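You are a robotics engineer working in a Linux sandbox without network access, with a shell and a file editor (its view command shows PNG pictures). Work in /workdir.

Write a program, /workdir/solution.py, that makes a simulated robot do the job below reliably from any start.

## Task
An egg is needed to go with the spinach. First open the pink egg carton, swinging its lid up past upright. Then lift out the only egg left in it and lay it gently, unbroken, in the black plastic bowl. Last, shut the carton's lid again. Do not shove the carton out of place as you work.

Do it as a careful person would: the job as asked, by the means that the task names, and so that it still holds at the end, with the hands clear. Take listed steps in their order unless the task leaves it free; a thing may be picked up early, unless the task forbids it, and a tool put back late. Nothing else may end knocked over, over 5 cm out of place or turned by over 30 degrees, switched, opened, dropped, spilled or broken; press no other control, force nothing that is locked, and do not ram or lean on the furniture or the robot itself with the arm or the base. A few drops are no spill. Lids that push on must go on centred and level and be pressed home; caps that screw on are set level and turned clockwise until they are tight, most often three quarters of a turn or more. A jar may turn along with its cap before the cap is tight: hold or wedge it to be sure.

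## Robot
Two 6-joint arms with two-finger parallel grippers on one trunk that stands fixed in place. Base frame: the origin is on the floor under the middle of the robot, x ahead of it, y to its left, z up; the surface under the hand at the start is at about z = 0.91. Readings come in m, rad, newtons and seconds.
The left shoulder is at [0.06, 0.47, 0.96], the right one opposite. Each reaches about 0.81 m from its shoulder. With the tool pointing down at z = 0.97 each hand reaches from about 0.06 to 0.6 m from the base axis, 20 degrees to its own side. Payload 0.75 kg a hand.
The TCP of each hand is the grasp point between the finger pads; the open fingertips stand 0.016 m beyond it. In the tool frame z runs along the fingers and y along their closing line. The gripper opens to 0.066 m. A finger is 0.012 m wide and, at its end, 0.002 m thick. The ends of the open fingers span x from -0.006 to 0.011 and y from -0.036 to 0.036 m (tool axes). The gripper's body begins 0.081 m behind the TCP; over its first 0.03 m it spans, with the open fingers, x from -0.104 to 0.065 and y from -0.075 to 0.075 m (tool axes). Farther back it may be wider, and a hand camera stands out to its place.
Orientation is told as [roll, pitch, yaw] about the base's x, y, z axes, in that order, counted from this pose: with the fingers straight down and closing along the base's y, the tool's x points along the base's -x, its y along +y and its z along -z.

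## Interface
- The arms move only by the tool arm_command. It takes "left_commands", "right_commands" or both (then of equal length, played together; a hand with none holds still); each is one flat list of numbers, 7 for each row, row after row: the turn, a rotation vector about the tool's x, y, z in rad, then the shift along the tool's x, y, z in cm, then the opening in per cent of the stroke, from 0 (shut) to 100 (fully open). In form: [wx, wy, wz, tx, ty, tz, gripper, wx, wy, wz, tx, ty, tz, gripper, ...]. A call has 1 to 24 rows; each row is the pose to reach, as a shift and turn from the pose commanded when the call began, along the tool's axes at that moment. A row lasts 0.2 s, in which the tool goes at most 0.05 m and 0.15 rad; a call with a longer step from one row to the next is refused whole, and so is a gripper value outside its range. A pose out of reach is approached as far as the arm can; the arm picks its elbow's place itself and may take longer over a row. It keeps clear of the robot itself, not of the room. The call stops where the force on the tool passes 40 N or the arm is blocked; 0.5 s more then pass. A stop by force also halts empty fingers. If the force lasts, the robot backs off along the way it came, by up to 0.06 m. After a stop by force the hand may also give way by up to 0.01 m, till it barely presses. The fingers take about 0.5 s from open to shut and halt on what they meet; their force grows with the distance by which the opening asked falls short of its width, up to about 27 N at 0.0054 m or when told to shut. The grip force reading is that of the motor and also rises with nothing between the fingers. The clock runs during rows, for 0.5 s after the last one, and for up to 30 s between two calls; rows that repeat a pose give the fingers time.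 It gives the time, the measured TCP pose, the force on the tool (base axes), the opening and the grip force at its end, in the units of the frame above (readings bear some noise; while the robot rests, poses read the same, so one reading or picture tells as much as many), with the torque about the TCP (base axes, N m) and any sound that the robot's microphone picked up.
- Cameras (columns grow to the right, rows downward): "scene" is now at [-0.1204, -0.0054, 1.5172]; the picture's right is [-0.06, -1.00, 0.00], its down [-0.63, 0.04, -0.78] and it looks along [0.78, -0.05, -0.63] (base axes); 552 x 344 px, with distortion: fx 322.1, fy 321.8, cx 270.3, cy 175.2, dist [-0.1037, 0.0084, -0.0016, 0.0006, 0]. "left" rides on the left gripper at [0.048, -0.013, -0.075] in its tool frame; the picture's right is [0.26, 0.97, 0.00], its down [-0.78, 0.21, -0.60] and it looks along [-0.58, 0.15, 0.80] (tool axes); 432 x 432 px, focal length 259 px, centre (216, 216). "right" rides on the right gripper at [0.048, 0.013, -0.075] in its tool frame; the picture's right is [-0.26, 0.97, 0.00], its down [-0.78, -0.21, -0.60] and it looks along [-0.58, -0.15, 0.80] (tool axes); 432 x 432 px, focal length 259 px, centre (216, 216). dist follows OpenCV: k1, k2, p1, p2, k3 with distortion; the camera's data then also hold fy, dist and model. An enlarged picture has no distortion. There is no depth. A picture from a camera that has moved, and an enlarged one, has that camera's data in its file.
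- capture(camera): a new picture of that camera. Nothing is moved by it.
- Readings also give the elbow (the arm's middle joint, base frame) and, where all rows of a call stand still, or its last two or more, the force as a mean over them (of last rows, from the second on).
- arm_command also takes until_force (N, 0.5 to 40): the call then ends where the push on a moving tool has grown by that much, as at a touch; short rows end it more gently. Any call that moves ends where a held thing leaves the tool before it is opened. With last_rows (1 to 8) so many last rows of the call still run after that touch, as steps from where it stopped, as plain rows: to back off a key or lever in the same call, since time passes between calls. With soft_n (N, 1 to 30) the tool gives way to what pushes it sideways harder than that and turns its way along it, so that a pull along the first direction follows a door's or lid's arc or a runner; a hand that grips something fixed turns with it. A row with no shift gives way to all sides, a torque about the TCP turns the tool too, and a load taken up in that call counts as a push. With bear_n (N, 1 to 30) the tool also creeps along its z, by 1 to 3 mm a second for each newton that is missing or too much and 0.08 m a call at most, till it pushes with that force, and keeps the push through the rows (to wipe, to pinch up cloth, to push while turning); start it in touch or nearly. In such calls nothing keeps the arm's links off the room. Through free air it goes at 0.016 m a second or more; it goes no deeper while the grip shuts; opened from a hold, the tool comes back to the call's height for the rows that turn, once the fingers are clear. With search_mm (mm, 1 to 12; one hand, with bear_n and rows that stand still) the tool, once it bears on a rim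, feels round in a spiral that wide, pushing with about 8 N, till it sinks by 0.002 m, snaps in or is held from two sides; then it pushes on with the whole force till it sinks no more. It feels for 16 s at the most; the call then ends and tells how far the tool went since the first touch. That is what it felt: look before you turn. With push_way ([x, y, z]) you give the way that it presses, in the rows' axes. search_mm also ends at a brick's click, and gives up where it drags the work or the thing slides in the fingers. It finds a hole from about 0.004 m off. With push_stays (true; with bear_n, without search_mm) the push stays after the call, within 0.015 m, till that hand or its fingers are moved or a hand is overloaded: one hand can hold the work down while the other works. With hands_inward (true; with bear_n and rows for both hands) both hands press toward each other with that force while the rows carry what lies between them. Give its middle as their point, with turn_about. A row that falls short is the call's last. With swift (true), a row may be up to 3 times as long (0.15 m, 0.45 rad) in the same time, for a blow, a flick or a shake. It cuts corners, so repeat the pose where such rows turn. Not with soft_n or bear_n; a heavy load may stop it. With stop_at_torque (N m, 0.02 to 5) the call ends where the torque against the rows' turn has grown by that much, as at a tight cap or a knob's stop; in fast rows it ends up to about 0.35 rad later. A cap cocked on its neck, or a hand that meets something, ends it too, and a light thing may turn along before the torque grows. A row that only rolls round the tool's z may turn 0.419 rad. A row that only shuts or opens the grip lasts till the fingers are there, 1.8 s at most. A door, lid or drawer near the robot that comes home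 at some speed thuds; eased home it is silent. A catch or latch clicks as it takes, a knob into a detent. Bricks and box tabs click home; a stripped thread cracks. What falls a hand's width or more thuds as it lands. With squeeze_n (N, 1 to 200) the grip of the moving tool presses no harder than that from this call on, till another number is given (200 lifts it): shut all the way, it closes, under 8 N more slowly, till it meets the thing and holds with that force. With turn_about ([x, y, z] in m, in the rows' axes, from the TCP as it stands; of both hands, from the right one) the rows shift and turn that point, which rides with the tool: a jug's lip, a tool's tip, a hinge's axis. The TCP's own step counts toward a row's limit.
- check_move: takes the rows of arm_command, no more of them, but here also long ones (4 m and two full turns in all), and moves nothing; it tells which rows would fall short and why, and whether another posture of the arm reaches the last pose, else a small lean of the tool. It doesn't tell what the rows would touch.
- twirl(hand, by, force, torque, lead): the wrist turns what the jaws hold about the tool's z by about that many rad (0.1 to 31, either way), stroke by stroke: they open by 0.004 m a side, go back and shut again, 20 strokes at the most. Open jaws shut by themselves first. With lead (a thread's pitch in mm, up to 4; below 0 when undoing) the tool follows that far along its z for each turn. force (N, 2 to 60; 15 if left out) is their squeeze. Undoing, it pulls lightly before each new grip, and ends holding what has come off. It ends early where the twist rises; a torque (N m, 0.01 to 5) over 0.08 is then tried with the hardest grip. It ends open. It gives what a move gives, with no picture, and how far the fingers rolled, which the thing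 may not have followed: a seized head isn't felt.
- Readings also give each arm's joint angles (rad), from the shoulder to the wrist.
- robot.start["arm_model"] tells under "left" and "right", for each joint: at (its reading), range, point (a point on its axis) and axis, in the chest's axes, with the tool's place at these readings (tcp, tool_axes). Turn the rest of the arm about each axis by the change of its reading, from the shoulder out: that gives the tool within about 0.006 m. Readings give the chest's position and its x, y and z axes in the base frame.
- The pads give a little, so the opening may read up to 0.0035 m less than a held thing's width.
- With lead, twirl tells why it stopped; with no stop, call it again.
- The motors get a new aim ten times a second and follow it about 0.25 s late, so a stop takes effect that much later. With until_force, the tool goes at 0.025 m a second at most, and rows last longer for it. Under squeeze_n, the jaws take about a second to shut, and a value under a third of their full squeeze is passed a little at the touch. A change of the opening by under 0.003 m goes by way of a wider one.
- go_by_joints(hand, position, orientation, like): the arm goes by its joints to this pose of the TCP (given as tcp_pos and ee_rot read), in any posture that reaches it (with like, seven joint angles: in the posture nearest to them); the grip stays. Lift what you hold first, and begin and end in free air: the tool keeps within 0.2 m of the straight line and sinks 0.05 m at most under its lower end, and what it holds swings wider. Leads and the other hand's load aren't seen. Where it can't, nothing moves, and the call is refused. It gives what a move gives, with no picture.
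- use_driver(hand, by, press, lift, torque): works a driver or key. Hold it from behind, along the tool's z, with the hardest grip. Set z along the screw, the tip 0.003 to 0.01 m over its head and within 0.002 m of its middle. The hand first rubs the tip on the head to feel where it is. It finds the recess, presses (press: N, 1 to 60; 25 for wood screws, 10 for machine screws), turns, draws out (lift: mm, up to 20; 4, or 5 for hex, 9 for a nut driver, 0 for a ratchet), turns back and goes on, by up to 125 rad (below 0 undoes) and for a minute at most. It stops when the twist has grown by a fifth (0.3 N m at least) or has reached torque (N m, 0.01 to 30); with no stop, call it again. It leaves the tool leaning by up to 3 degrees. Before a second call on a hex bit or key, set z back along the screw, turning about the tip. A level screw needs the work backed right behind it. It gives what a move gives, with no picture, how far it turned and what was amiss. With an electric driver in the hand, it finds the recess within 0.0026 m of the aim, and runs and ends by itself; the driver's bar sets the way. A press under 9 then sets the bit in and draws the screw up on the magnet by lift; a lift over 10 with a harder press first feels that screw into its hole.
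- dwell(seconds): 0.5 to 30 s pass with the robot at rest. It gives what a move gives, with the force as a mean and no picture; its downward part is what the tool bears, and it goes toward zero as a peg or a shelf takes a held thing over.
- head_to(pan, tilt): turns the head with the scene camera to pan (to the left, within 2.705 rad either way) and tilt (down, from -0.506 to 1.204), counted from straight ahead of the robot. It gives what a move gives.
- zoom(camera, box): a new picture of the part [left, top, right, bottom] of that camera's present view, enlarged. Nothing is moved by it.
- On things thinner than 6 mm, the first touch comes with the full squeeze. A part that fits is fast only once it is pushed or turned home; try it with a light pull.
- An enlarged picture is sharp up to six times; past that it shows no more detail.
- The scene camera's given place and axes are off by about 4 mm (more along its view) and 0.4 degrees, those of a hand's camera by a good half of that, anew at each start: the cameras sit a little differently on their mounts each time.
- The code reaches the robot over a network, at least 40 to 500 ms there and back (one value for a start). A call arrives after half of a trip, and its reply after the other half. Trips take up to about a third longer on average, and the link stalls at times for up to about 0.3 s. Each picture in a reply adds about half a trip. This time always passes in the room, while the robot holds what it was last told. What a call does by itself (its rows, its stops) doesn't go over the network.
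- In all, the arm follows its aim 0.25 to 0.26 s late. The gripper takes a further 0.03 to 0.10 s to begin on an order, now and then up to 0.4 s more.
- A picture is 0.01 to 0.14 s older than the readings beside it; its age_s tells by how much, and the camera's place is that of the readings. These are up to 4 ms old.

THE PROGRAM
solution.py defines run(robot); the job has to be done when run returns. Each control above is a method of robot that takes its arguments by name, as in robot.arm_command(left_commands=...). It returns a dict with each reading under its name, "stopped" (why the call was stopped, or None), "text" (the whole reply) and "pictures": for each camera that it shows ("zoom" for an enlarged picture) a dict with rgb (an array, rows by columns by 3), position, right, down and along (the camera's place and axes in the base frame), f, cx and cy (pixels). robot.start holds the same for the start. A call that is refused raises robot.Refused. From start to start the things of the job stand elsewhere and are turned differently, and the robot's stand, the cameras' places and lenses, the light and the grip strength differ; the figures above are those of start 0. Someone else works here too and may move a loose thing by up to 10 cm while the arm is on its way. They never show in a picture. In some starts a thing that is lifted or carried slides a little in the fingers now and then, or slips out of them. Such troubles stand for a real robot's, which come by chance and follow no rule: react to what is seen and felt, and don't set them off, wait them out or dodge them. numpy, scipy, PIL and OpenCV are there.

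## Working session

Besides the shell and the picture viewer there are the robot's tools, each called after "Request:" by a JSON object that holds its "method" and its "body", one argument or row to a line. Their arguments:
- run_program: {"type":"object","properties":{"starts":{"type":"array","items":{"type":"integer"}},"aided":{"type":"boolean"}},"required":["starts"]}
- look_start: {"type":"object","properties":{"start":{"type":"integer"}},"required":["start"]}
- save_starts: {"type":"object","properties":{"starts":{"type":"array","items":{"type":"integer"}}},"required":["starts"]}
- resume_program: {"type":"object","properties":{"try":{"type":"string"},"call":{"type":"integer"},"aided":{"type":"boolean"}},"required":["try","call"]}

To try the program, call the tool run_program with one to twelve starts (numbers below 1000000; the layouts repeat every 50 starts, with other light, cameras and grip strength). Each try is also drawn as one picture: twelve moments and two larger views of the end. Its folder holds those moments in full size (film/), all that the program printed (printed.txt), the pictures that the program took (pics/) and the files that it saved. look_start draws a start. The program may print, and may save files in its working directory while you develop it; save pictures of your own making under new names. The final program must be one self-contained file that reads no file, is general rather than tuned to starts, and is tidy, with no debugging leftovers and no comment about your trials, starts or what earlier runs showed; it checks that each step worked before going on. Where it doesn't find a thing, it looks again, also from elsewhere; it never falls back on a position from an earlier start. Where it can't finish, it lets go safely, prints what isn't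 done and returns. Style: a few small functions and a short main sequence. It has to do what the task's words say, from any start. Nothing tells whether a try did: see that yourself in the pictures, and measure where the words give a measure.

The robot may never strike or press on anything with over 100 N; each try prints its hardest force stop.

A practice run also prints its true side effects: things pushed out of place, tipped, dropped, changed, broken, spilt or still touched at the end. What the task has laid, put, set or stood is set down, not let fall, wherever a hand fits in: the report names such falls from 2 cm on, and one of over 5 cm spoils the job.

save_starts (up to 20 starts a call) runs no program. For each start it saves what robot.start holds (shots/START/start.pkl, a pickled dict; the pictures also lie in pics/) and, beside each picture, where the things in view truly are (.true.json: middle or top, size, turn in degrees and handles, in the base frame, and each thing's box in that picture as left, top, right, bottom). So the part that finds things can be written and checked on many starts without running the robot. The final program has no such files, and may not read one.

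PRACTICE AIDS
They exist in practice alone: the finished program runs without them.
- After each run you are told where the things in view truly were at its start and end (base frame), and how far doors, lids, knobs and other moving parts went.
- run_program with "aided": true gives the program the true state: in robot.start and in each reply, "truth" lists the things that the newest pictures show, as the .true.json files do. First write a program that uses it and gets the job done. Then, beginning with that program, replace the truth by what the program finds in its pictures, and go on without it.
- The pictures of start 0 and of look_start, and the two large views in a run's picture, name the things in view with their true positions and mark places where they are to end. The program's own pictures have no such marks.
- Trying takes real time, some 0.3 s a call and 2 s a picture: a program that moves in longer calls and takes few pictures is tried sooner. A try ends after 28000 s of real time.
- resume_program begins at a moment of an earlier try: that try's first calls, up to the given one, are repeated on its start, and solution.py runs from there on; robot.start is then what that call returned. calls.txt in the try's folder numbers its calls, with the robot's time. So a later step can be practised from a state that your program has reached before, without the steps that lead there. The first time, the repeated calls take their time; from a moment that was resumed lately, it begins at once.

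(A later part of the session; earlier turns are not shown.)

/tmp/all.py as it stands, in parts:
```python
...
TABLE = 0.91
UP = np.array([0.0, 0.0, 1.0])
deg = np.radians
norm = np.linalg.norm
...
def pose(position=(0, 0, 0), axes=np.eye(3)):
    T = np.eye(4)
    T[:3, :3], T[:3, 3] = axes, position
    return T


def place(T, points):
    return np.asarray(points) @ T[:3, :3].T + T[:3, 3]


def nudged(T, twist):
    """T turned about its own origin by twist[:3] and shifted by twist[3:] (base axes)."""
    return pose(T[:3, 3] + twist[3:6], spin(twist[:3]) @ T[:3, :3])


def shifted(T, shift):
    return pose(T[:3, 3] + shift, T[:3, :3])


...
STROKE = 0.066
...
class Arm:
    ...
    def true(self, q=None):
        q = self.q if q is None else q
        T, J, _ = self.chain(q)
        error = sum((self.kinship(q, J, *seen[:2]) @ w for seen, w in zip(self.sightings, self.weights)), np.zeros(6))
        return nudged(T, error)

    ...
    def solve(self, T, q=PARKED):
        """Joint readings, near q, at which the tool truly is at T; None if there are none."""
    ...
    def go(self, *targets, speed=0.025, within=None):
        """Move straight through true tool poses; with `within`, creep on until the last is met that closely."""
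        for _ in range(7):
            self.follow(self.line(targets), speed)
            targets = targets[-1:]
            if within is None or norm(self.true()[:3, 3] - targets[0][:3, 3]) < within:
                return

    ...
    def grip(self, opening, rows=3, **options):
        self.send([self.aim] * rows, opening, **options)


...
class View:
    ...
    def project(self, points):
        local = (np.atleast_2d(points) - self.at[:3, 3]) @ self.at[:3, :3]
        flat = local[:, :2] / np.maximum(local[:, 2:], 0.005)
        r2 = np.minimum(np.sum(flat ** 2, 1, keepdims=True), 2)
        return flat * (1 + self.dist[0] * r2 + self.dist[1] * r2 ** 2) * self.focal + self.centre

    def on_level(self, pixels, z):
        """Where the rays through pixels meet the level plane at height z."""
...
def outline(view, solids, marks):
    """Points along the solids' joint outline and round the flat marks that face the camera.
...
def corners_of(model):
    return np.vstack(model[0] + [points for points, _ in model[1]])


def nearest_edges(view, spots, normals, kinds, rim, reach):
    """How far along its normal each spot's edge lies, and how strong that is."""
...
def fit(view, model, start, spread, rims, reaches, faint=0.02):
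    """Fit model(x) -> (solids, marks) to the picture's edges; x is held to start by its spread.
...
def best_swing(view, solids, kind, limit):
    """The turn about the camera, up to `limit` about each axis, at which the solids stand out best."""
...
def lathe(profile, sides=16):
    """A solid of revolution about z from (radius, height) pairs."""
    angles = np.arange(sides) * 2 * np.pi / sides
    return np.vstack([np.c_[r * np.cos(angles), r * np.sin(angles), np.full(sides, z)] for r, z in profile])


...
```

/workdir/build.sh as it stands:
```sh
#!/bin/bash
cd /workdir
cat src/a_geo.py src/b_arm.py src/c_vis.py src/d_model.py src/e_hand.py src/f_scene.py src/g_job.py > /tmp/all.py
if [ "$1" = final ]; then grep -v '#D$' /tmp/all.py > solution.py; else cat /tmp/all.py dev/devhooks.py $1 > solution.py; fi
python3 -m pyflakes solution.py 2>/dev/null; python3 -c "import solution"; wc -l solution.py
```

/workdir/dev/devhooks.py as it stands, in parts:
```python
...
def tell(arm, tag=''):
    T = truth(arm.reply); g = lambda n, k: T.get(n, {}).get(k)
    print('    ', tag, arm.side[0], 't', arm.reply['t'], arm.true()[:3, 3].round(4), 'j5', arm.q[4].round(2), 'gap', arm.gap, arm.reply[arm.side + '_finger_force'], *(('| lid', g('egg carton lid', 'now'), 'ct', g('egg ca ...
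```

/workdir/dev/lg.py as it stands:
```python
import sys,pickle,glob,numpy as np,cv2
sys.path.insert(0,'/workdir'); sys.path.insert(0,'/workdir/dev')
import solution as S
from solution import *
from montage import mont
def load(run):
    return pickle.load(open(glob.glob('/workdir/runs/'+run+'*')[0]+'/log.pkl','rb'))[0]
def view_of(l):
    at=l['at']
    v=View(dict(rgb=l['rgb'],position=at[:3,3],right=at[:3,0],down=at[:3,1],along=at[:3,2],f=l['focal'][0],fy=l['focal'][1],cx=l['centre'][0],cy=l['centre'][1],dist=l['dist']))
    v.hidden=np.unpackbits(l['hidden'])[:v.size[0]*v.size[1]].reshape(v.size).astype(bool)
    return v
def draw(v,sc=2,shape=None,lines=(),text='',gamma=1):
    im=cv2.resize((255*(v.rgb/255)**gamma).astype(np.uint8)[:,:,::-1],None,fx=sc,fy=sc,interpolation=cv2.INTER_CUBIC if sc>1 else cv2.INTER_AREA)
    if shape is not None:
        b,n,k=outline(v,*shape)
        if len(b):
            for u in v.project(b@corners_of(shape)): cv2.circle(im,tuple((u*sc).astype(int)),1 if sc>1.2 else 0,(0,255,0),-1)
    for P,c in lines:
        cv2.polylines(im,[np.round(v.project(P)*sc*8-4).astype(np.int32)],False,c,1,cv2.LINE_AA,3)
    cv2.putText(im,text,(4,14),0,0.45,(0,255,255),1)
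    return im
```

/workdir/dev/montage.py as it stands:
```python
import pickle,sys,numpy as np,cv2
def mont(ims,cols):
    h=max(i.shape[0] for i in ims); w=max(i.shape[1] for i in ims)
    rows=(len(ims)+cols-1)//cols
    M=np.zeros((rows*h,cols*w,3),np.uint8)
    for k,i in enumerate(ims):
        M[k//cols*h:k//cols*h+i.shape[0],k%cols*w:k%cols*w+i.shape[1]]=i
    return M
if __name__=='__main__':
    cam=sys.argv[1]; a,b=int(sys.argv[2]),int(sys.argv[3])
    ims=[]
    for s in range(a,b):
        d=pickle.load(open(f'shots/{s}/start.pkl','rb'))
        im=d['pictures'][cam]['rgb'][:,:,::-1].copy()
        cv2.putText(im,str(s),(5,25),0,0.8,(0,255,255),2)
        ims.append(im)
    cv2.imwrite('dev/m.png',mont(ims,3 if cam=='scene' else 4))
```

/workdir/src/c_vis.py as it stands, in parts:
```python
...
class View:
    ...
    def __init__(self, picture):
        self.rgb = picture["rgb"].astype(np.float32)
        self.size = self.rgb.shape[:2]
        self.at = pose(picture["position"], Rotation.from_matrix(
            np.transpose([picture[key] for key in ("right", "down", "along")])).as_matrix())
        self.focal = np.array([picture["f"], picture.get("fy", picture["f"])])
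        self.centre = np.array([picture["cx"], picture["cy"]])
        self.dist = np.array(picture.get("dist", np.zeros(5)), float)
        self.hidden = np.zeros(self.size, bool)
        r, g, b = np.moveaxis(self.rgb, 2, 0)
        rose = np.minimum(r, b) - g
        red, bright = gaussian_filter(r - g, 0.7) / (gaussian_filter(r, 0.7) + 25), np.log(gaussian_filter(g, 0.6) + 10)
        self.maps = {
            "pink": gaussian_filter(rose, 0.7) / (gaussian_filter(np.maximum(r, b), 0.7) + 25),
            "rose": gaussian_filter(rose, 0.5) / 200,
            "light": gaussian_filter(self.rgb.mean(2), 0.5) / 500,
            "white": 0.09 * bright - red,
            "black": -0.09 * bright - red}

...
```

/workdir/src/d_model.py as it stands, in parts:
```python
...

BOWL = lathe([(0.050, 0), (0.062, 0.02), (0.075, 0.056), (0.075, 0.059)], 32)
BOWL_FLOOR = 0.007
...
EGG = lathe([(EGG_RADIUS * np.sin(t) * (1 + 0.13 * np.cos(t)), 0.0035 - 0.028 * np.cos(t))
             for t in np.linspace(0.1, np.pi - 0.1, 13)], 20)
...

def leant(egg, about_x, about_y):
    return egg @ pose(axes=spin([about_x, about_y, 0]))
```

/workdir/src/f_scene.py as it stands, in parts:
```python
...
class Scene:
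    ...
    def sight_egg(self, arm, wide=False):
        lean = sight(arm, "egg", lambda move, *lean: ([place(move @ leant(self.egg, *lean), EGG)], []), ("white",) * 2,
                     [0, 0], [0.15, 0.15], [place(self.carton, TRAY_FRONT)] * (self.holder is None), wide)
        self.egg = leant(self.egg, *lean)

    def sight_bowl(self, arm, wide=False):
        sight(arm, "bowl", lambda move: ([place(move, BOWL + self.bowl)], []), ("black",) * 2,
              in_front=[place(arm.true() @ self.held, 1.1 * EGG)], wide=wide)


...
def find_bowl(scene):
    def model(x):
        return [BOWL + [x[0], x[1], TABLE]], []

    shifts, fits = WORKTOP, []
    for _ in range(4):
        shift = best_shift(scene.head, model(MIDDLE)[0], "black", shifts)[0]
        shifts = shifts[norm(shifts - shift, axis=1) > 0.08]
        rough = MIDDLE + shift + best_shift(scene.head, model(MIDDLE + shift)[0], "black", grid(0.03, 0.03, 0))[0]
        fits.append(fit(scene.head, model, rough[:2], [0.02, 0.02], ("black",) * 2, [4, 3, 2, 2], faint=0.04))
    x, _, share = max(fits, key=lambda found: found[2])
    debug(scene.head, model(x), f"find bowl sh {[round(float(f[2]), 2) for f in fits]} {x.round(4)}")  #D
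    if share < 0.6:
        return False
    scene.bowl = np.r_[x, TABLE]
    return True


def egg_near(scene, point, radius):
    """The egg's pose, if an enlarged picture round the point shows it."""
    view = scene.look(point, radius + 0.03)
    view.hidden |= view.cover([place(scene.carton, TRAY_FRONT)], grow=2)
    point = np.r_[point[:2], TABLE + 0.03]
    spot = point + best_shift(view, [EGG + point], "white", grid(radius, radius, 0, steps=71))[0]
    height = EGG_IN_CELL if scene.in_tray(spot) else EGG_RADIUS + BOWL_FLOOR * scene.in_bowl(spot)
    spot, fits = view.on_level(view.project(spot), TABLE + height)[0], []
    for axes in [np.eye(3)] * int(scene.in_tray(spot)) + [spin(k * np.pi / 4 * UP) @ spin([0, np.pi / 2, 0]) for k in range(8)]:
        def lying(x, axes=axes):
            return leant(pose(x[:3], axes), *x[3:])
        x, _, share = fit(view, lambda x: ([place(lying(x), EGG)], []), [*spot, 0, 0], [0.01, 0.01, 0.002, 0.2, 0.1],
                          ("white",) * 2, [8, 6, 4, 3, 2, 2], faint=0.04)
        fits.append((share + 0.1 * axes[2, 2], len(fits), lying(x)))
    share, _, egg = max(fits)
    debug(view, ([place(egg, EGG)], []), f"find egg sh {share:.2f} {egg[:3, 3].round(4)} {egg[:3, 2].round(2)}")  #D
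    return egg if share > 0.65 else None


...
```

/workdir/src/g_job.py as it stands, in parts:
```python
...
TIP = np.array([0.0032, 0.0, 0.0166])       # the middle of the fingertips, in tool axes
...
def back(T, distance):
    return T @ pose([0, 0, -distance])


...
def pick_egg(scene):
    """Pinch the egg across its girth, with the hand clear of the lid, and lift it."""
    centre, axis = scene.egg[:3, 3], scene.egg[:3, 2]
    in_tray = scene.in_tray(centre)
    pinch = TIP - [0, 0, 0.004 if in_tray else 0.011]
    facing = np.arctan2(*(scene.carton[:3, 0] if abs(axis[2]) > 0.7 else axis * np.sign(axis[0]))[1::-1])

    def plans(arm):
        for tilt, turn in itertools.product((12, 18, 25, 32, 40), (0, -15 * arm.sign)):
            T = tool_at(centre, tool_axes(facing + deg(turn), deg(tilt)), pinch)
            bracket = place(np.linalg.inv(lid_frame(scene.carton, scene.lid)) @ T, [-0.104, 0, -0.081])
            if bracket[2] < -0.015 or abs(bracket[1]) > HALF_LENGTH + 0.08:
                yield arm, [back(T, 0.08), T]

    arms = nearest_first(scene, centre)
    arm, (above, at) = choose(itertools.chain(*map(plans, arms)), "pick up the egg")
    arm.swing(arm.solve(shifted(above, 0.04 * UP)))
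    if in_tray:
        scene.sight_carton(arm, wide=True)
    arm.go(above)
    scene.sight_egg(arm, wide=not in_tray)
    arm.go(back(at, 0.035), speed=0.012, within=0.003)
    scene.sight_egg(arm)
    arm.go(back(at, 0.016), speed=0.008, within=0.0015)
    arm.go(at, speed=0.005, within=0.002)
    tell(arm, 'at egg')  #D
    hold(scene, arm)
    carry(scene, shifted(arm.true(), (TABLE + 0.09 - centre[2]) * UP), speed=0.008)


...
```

View /workdir/dev/m.png

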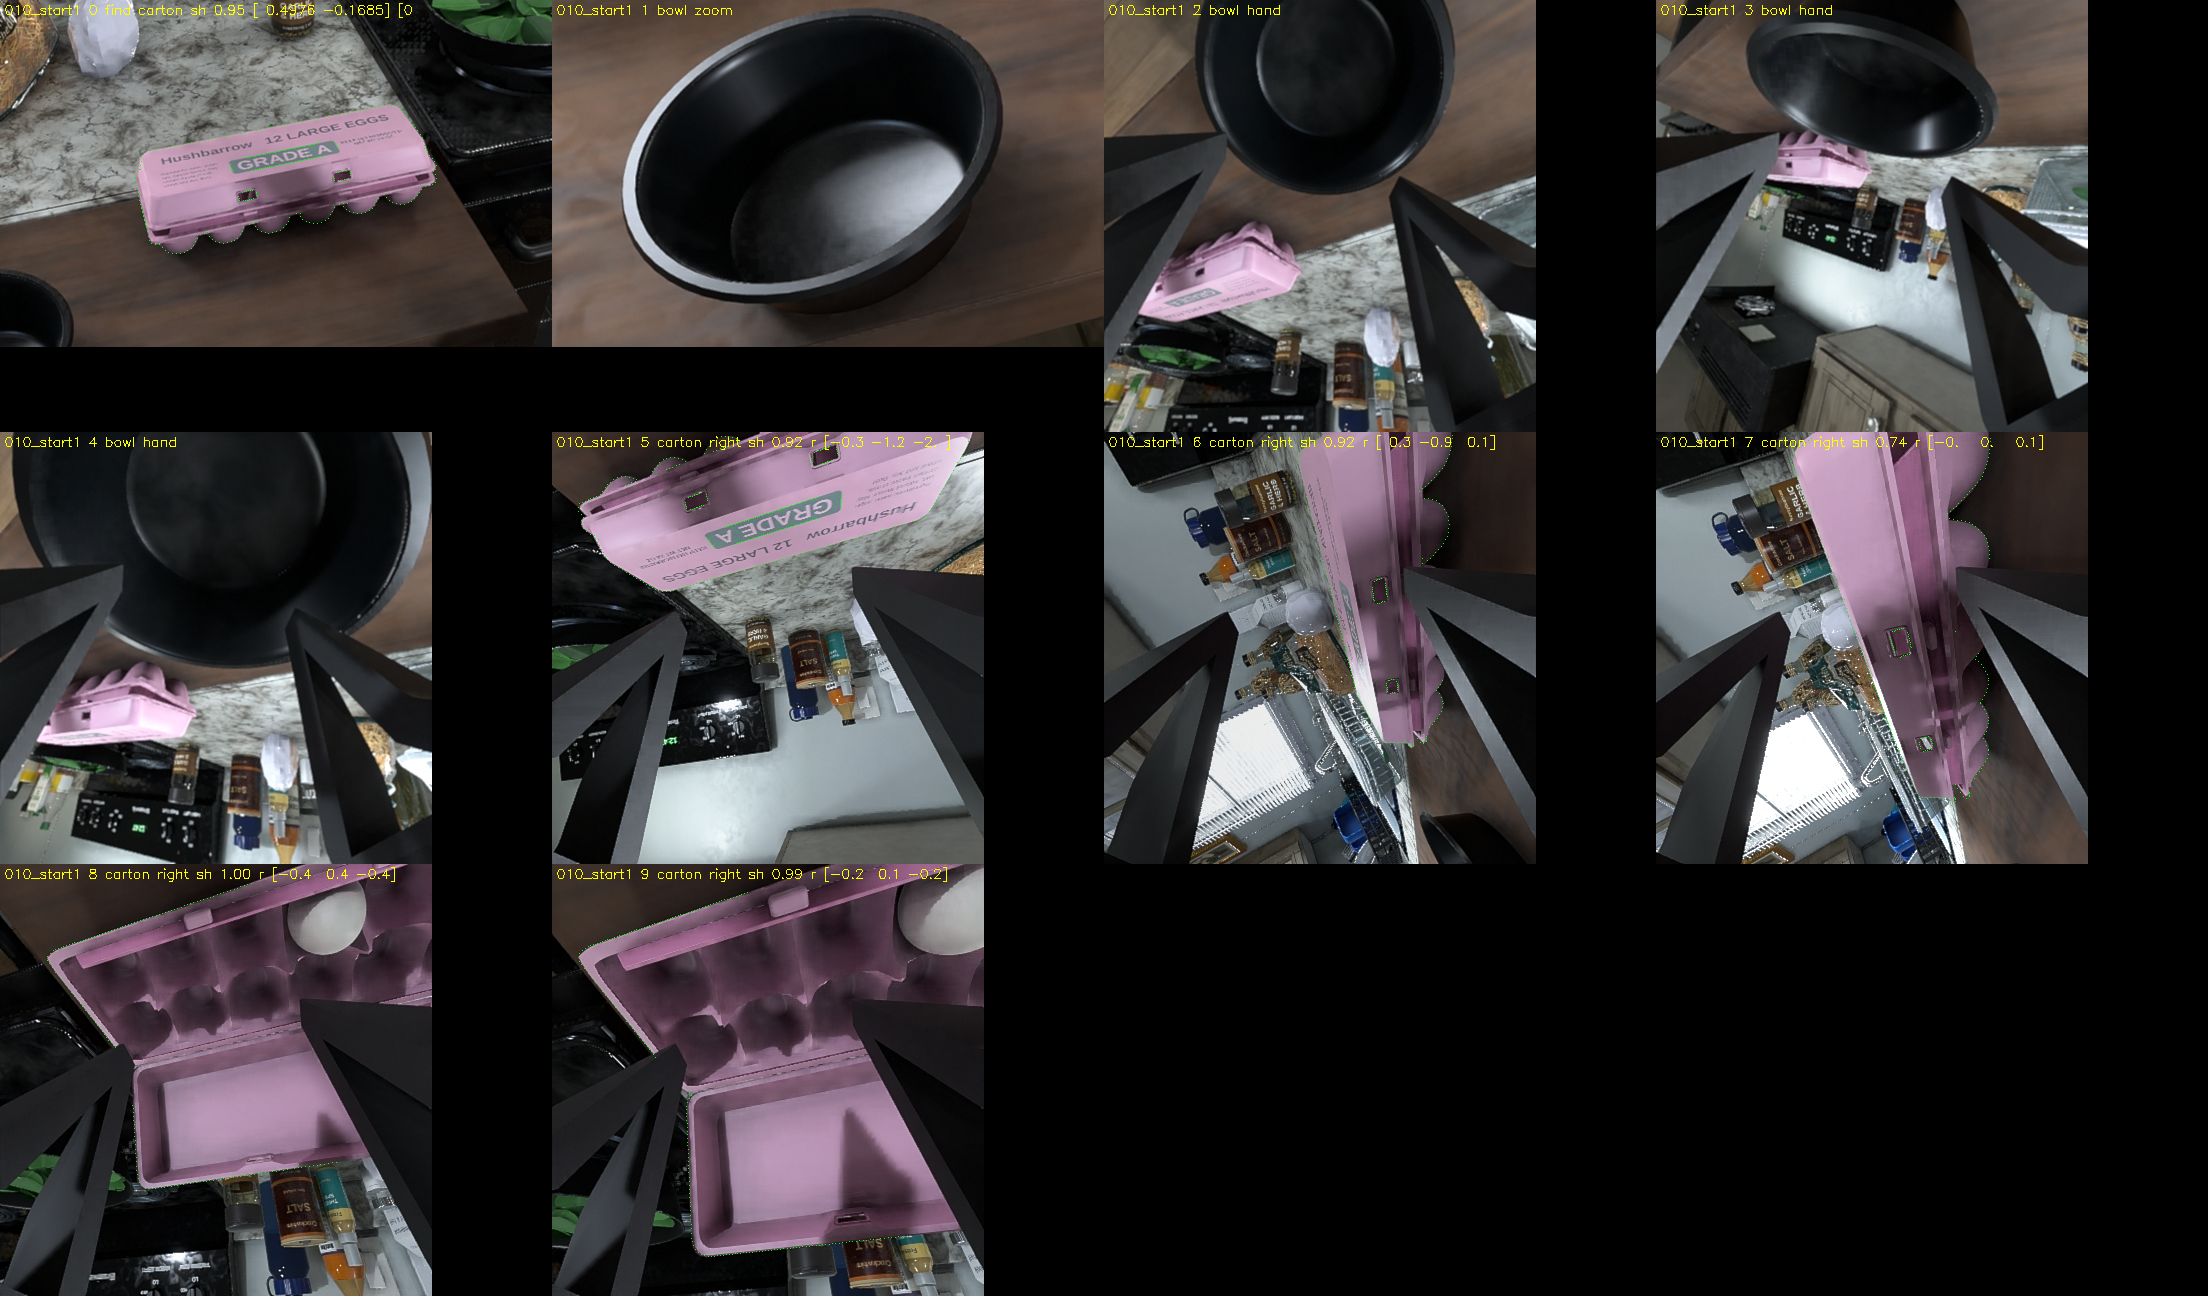

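```bash
cd /workdir/dev && cat > t4.py <<'E'
from lg import *
L=load('010'); b=np.array([.358,.136,.91])
V=[view_of(L[k]) for k in (1,2,3,4)]
for v in V:
    r,g,_=np.moveaxis(v.rgb,2,0)
    red, bright = gaussian_filter(r - g, 0.7) / (gaussian_filter(r, 0.7) + 25), np.log(gaussian_filter(g, 0.6) + 10)
    v.maps['black']=-.04*bright-red
def solids(p): return [lathe([(p[0],p[1]),(p[0],.059)],32),lathe([(p[2],0),(p[3],.012),(p[4],.055)],32)]
p=np.array([.075,.055,.046,.053,.066]); X=[np.zeros(6) for v in V]
def shp(v,x,p): 
    mv=v.at@np.linalg.inv(nudged(v.at,x)); return ([place(mv,s+b) for s in solids(p)],[])
for i,v in enumerate(V):
    sw=best_swing(v,shp(v,X[i],p)[0],'black',deg(10)); X[i][:3]=-sw
    X[i],cov,sh=fit(v,lambda x:shp(v,x,p),X[i],[.03]*3+[.006]*3,('black',)*2,[16,12,8,6,4,3,2,2]); print(sh,(X[i][:3]*57.3).round(1),(X[i][3:]*1000).round(1))
for reach in (12,8,6,4,3,2):
    JJ=[];mm=[]
    for i,v in enumerate(V):
        sh=shp(v,X[i],p); bl,n,k=outline(v,*sh); sp=v.project(bl@corners_of(sh))
        miss,st=nearest_edges(v,sp,n,k,'black',reach)
        J=np.zeros((len(sp),5+24))
        J[:,:5]=np.transpose([np.sum((v.project(bl@corners_of(shp(v,X[i],p+d)))-sp)*n,1)/1e-5 for d in 1e-5*np.eye(5)])
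        J[:,5+6*i:11+6*i]=np.transpose([np.sum((v.project(bl@corners_of(shp(v,X[i]+d,p)))-sp)*n,1)/1e-5 for d in 1e-5*np.eye(6)])
        w=np.sqrt((st>.02)/(1+(miss/max(1,reach/3))**2)); JJ.append(J*w[:,None]); mm.append(miss*w)
    J=np.vstack(JJ); m=np.concatenate(mm); P=np.diag(1/np.array([.0002,.003,.005,.005,.005]+([.007]*3+[.003]*3)+([.03]*3+[.005]*3)*3)**2)
    d=np.linalg.solve(J.T@J+P,J.T@m-P@np.r_[p[0]-.075,0,0,0,0,np.concatenate(X)]); p+=d[:5]
    for i in range(4): X[i]+=d[5+6*i:11+6*i]
    print(p.round(4),m.std())
print(np.round(np.array(X)*[57,57,57,1000,1000,1000],1))
ims=[draw(v,1.5,shp(v,x,p),gamma=.6) for v,x in zip(V,X)]
cv2.imwrite('m.png',mont(ims,2))
E
python3 t4.py
```

```text
0.4357976653696498 [ 5.9  2.4 -8. ] [10.3  4.2 -4.8]
0.544 [-2.4  1.7  2.9] [ 2.  -7.1 -2. ]
0.7054263565891473 [-0.8 -1.6 -3. ] [ 4.1 -4.4 -1.1]
0.6616541353383458 [-2.   0.2 -2.4] [ 4.6  1.7 -1.1]
[0.0754 0.0517 0.0462 0.0543 0.0637] 1.9945775388854976
[0.0755 0.0501 0.0452 0.0544 0.0609] 1.4203200194001677
[0.0755 0.0491 0.0452 0.054  0.0596] 1.0107415954153098
[0.0755 0.0485 0.0446 0.0537 0.0609] 0.7232080099595452
[0.0755 0.0481 0.0444 0.0534 0.063 ] 0.5751877127497921
[0.0755 0.0476 0.0443 0.0532 0.0652] 0.5481475082380938
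[[  2.4   1.5  -2.4  17.1  -9.6  -3. ]
 [  2.9  -3.2  -1.7 -12.6 -19.3  -3.8]
 [ -2.5  -3.   -1.6  -4.1  -1.7  -9. ]
 [ -2.7   1.8  -2.3   8.4   3.2   0.4]]
```

View /workdir/dev/m.png

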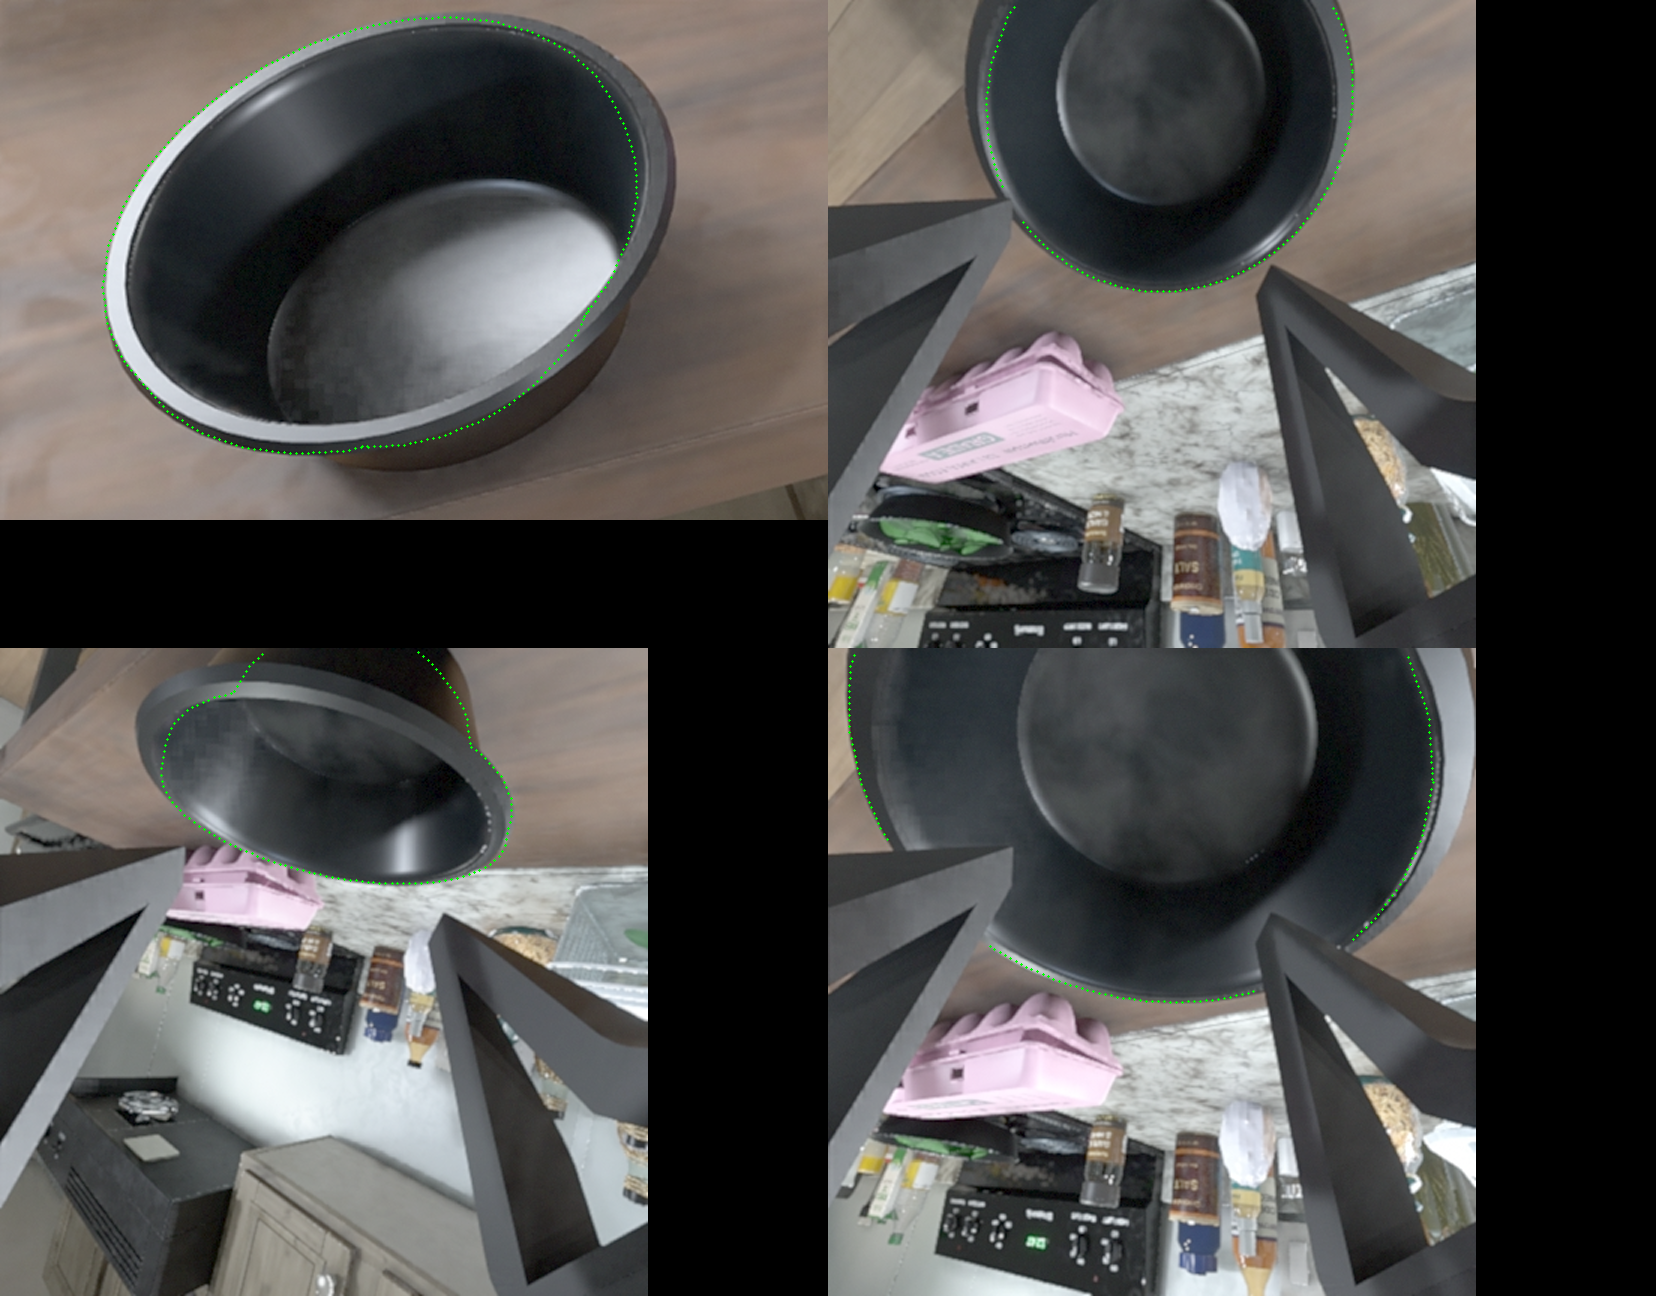

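```bash
cd /workdir/dev && sed -i 's/^def solids(p): .*/def solids(p): return [lathe([(p[0],p[1]),(p[0]-.001,.059)],32),lathe([(p[2],0),(p[3],.012),(p[4],.055)],32)]/; s/p=np.array(\[.075,.055,.046,.053,.066\])/p=np.array([.080,.055,.05,.058,.068])/; s/\[.0002,.003,.005,.005,.005\]+(\[.007\]\*3+\[.003\]\*3)/[.005,.003,.005,.005,.005]+([.003]*3+[.002]*3)/; s/p\[0\]-.075/p[0]-.08/' t4.py && sed -i 's/X\[i\],\[.03\]\*3+\[.006\]\*3/X[i],[.03 if i else .003]*3+[.006 if i else .002]*3/; s/X\[i\]\[:3\]=-sw/X[i][:3]=-sw*(i>0)/' t4.py && python3 t4.py
```

```text
0.3435114503816794 [-0.1 -0.   0. ] [-3.  -0.7  2.6]
0.975609756097561 [-2.  -0.4 -2. ] [ 1.5 -0.5 -2.8]
0.7669172932330827 [-2.8  0.4  0.2] [ 3.  -3.5  0.8]
0.8793103448275862 [-2.  -0.6 -2.6] [ 1.2 -1.3 -0.8]
[0.0793 0.0549 0.0466 0.0578 0.0621] 1.6619575658284145
[0.0794 0.0546 0.0466 0.0574 0.0547] 1.1529312190081957
[0.0793 0.0548 0.0466 0.057  0.0529] 0.8896384668868491
[0.0793 0.0552 0.0466 0.0566 0.0529] 0.6540766468700292
[0.0793 0.0555 0.0466 0.0564 0.0529] 0.537353614925465
[0.0793 0.0557 0.0466 0.0561 0.0529] 0.49353881291089163
[[-0.8 -0.3  0.3 -2.1  3.8  0.3]
 [-2.2 -0.5 -0.8  0.6 -1.2 -4.6]
 [-2.6  0.6  0.8  3.  -6.6  1.1]
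 [-2.1 -0.5 -1.   0.4 -3.4 -1.4]]
```

View /workdir/dev/m.png

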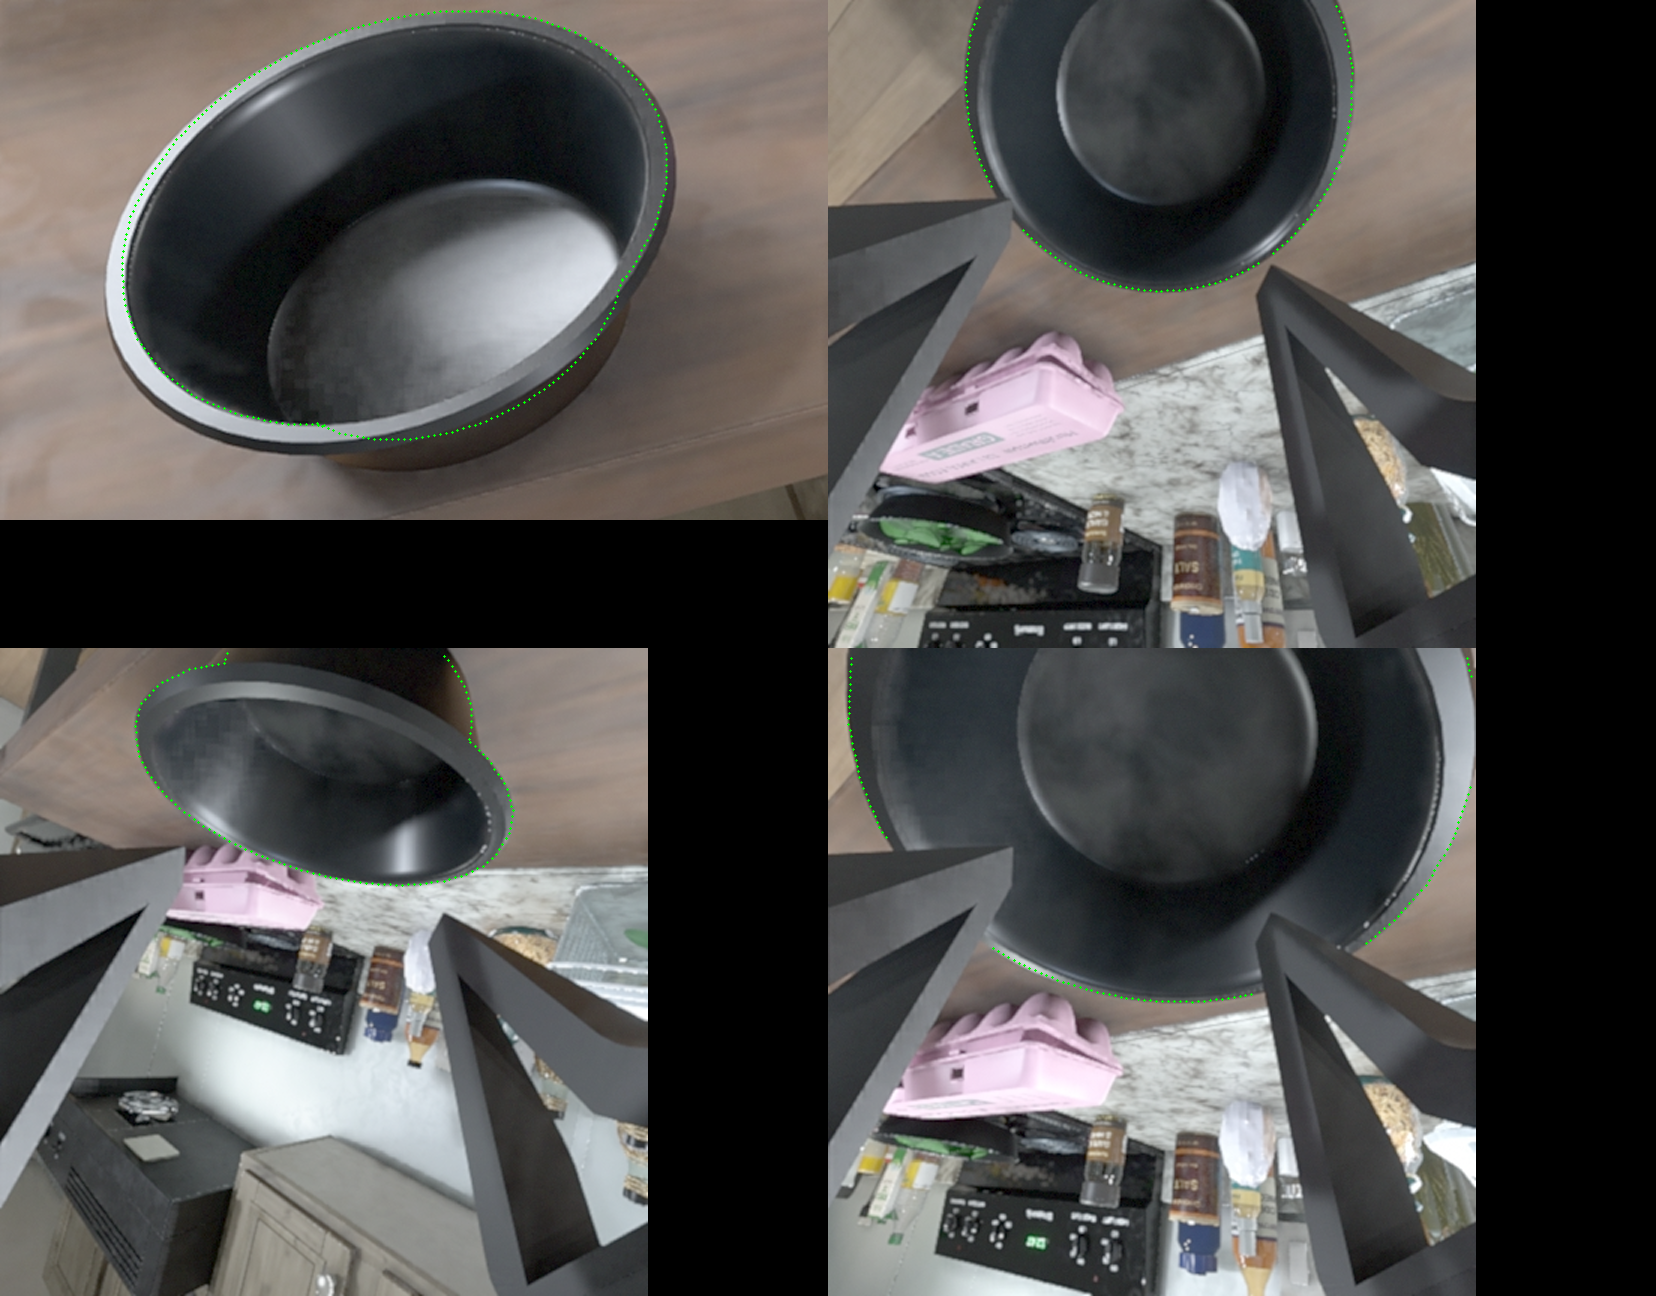

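```bash
cd /workdir/dev && cat > t5.py <<'E'
from lg import *
from scipy.optimize import least_squares
L=load('010'); v=view_of(L[1])
top=np.array([(106,280),(450,10),(240,84),(600,52),(160,160),(340,30),(660,115)])/1.5
low=np.array([(300,454),(150,395),(676,180),(640,288),(450,430),(560,372)])/1.5
base=np.array([(400,470),(500,447),(590,378),(350,465)])/1.5
def res(p):
    return np.r_[norm(v.on_level(top,.969)[:,:2]-p[:2],axis=1)-p[2],norm(v.on_level(low,.91+p[3])[:,:2]-p[:2],axis=1)-p[2],norm(v.on_level(base,.911)[:,:2]-p[:2],axis=1)-p[4]]
s=least_squares(res,[.358,.136,.08,.055,.05]); print(s.x.round(4),(s.fun*1000).round(1))
inner=np.array([(127,280),(450,24),(650,170),(320,424),(560,335)])/1.5
print(norm(v.on_level(inner,.969)[:,:2]-s.x[:2],axis=1).round(4))
floor=np.array([(268,360),(500,180),(360,218),(600,220)])/1.5
for z in (.911,.913,.915,.917): print(z,norm(v.on_level(floor,z)[:,:2]-s.x[:2],axis=1).round(4))
E
python3 t5.py; grep -o '"name": "black plastic bowl"[^}]*' ../shots/*/pics/000_scene.true.json | cut -c1-170 | head -8
```

```text
[0.3545 0.1383 0.0812 0.0507 0.0555] [-0.   0.9 -0.6 -1.8 -1.5  1.5  0.5 -0.3  0.6  0.7  0.3 -0.3  0.2  0.2
 -0.2 -0.8  0.8]
[0.0754 0.0758 0.076  0.0762 0.0773]
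0.911 [0.0561 0.0571 0.0587 0.0555]
0.913 [0.0554 0.0555 0.0568 0.055 ]
0.915 [0.0547 0.054  0.0549 0.0546]
0.917 [0.0541 0.0524 0.053  0.0542]
../shots/0/pics/000_scene.true.json:"name": "black plastic bowl", "centre": [0.338, 0.123, 0.939], "size": [0.152, 0.148, 0.059], "yaw": -74.0, "tilt": 0, "foot_top_z": [
../shots/1/pics/000_scene.true.json:"name": "black plastic bowl", "centre": [0.358, 0.136, 0.939], "size": [0.152, 0.148, 0.059], "yaw": 107.0, "tilt": 0, "foot_top_z": [
../shots/10/pics/000_scene.true.json:"name": "black plastic bowl", "centre": [0.388, 0.377, 0.939], "size": [0.152, 0.148, 0.059], "yaw": 62.0, "tilt": 0, "foot_top_z": [
../shots/11/pics/000_scene.true.json:"name": "black plastic bowl", "centre": [0.49, 0.187, 0.939], "size": [0.152, 0.148, 0.059], "yaw": -72.0, "tilt": 0, "foot_top_z": [
../shots/12/pics/000_scene.true.json:"name": "black plastic bowl", "centre": [0.506, 0.139, 0.939], "size": [0.152, 0.148, 0.059], "yaw": 83.0, "tilt": 0, "foot_top_z": [
../shots/13/pics/000_scene.true.json:"name": "black plastic bowl", "centre": [0.539, 0.202, 0.939], "size": [0.152, 0.148, 0.059], "yaw": 101.0, "tilt": 0, "foot_top_z": 
../shots/14/pics/000_scene.true.json:"name": "black plastic bowl", "centre": [0.488, 0.216, 0.939], "size": [0.152, 0.148, 0.059], "yaw": 168.0, "tilt": 0, "foot_top_z": 
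../shots/15/pics/000_scene.true.json:"name": "black plastic bowl", "centre": [0.397, 0.172, 0.939], "size": [0.152, 0.148, 0.059], "yaw": 94.0, "tilt": 0, "foot_top_z": [
```

```bash
cd /workdir && python3 - <<'E'
import re
def sub(f,a,b):
    s=open(f).read(); assert a in s,(f,a); open(f,'w').write(s.replace(a,b))
sub('src/d_model.py','BOWL = lathe([(0.050, 0), (0.062, 0.02), (0.075, 0.056), (0.075, 0.059)], 32)','BOWL = [lathe([(0.055, 0), (0.073, 0.055)], 32), lathe([(0.0815, 0.052), (0.0800, 0.059)], 32)]')
sub('src/d_model.py','def leant(','''def bowl_model(bowl):
    return [place(bowl, part) for part in BOWL], []


def egg_model(egg):
    return [place(egg, EGG)], []


def leant(''')
sub('src/c_vis.py','"black": -0.09 * bright - red','"black": -0.04 * bright - red')
sub('src/f_scene.py','lambda move: ([place(move, BOWL + self.bowl)], [])','lambda move: bowl_model(move @ pose(self.bowl))')
sub('src/f_scene.py','([place(move @ leant(self.egg, *lean), EGG)], [])','egg_model(move @ leant(self.egg, *lean))')
sub('src/f_scene.py','lambda x: ([place(lying(x), EGG)], [])','lambda x: egg_model(lying(x))')
sub('src/f_scene.py','return [BOWL + [x[0], x[1], TABLE]], []','return bowl_model(pose([x[0], x[1], TABLE]))')
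sub('src/f_scene.py','[4, 3, 2, 2], faint=0.04))','[4, 3, 2, 2]))')
sub('src/g_job.py','''    pinch = TIP - [0, 0, 0.004 if in_tray else 0.011]
''','''    pinch = TIP - [0, 0, 0.001 if in_tray else 0.011]
''')
sub('src/g_job.py','''    arm.go(back(at, 0.016), speed=0.008, within=0.0015)
    arm.go(at, speed=0.005, within=0.002)
''','''    arm.go(back(at, 0.014), speed=0.008, within=0.0015)
    arm.grip(100 * 0.047 / STROKE)
    tell(arm, 'narrowed')  #D
    arm.go(shifted(at, -0.001 * UP), speed=0.003)
    print('      tip-egg', ((place(arm.true(), TIP) - centre) * 1000).round(1))  #D
''')
E
./build.sh
```

```text
941 solution.py
```

Request:
{"method": "run_program", "body": {
  "starts": [1],
  "aided": true
}}

```text
start 1: the program crashed; ended at 193 s after 106 calls; force stops 0; side effects: egg carton was pushed out of place; picture: runs/011_start1/film.png
truly, at the start (base frame, m): egg carton lid middle [0.503, -0.17, 0.979], turned to 6.8 degrees (shut 0.0, open 165.0); black plastic bowl middle [0.358, 0.136, 0.939], turned 107.0 degrees; egg carton middle [0.5, -0.17, 0.93], turned -90.0 degrees; spinach leaf middle [0.646, 0.322, 0.918], turned -69.0 degrees
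truly, at the end (base frame, m): egg carton lid middle [0.511, -0.167, 0.99], turned to 112.6 degrees (shut 0.0, open 165.0); egg middle [0.359, 0.144, 0.934], turned -142.0 degrees; black plastic bowl middle [0.358, 0.136, 0.939], turned 107.0 degrees; egg carton middle [0.428, -0.122, 0.93], turned -119.0 degrees; spinach leaf middle [0.643, -0.479, 0.977], turned -42.0 degrees; spinach leaf middle [0.622, -0.517, 0.979], turned 10.0 degrees; frying pan middle [0.624, -0.547, 0.979], turned -78.0 degrees; spinach leaf middle [0.716, -0.504, 0.973], turned 89.0 degrees; spinach leaf middle [0.686, -0.547, 0.982], turned 121.0 degrees; spinach leaf middle [0.685, -0.55, 0.987], turned 29.0 degrees; spinach leaf middle [0.654, -0.59, 0.972], turned -126.0 degrees; spinach leaf middle [0.662, -0.586, 0.973], turned -133.0 degrees; seasoning jar flip lid middle [0.83, -0.27, 1.04], turned to -0.0 degrees (shut 0.0, open 150.0); seasoning jar middle [0.83, -0.27, 0.973], turned -90.0 degrees; spinach leaf middle [0.705, -0.606, 0.981], turned -111.0 degrees; spinach leaf middle [0.772, -0.573, 0.984], turned 150.0 degrees
truly, parts that move: egg carton lid turns from 0 (shut) to 165 (open) degrees: 6.8 at the start, 6.8 to 114.2 on the way, 112.6 at the end; seasoning jar flip lid turns from 0 (shut) to 150 (open) degrees: -0 at the start, -0 to -0 on the way, -0 at the end
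sd [1.7 1.1 0.3]
     carried l t 148.5 [0.3587 0.1398 0.9869] j5 1.22 gap 0.0412 7.0 | lid 114.2 ct [0.501, -0.171, 0.93] -90.0 egg [0.36, 0.138, 0.98] 109 
  [14] bowl left sh 0.90 r [-1.3 -1.   3.4] t [ 4.1  1.4 -2.6] ex [] sd [5.7 3.2 2.5]
     carried l t 152.2 [0.3564 0.1392 0.9496] j5 1.12 gap 0.0412 7.5 | lid 114.2 ct [0.501, -0.171, 0.93] -90.0 egg [0.357, 0.138, 0.942] 110 
     carried l t 159.2 [0.3579 0.1371 0.944 ] j5 1.09 gap 0.0404 7.4 | lid 114.2 ct [0.501, -0.171, 0.93] -90.0 egg [0.358, 0.136, 0.939] 106 
     released l t 160.7 [0.3583 0.1367 0.9446] j5 1.09 gap 0.0525 0.1 | lid 114.2 ct [0.501, -0.171, 0.93] -90.0 egg [0.359, 0.143, 0.934] 94 
  [15] find carton sh 0.90 [ 0.4985 -0.1696] [  0.3 115.8] -0.0001
  [16] find bowl sh [0.84, 0.29, 0.31, 0.33] [0.3544 0.1404]
  [17] find egg sh 0.68 [0.3484 0.1477 0.9374] [ 0.62 -0.78  0.  ]
== shut_lid
      r t 138.5 [ 0.3003 -0.4723  1.1726] j5 1.9 gap 0.0658 0.1 | lid 114.2 ct [0.501, -0.171, 0.93] -90.0 egg [0.39, -0.005, 1.0] 59 
   plan shut the lid right 0.27 0
  [18] carton right sh 0.95 r [-0.   1.6  0.3] t [-0.7 -1.3 -1.9] ex [115.8] sd [5.4 2.3 1.4]
     lid low r t 191.7 [ 0.4488 -0.2762  1.0087] j5 0.55 gap 0.0658 0.0 | lid 112.6 ct [0.428, -0.122, 0.93] -119.0 egg [0.359, 0.144, 0.934] 91 
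  [19] carton right sh 0.11 r [ 4.  -5.6 -6.4] t [  7.9 -11.2  11.4] ex [10.5] sd [4.9 5.5 3.9]
Traceback (most recent call last):
  File "solution.py", line 923, in run
    try: main(robot)
         ~~~~^^^^^^^
  File "solution.py", line 919, in main
    if step: step(scene)
             ~~~~^^^^^^^
  File "solution.py", line 906, in shut_lid
    scene.sight_carton(arm, wide=True)
    ~~~~~~~~~~~~~~~~~~^^^^^^^^^^^^^^^^
  File "solution.py", line 601, in sight_carton
    self.lid, = sight(arm, "carton", lambda move, lid: carton_model(move @ self.carton, lid), ("pink", "rose"),
                ~~~~~^^^^^^^^^^^^^^^^^^^^^^^^^^^^^^^^^^^^^^^^^^^^^^^^^^^^^^^^^^^^^^^^^^^^^^^^^^^^^^^^^^^^^^^^^^
  File "solution.py", line 545, in sight
    raise Trouble(f"the {arm.side} hand does not see the {name} where it was")
<run_path>.Trouble: the right hand does not see the carton where it was
```

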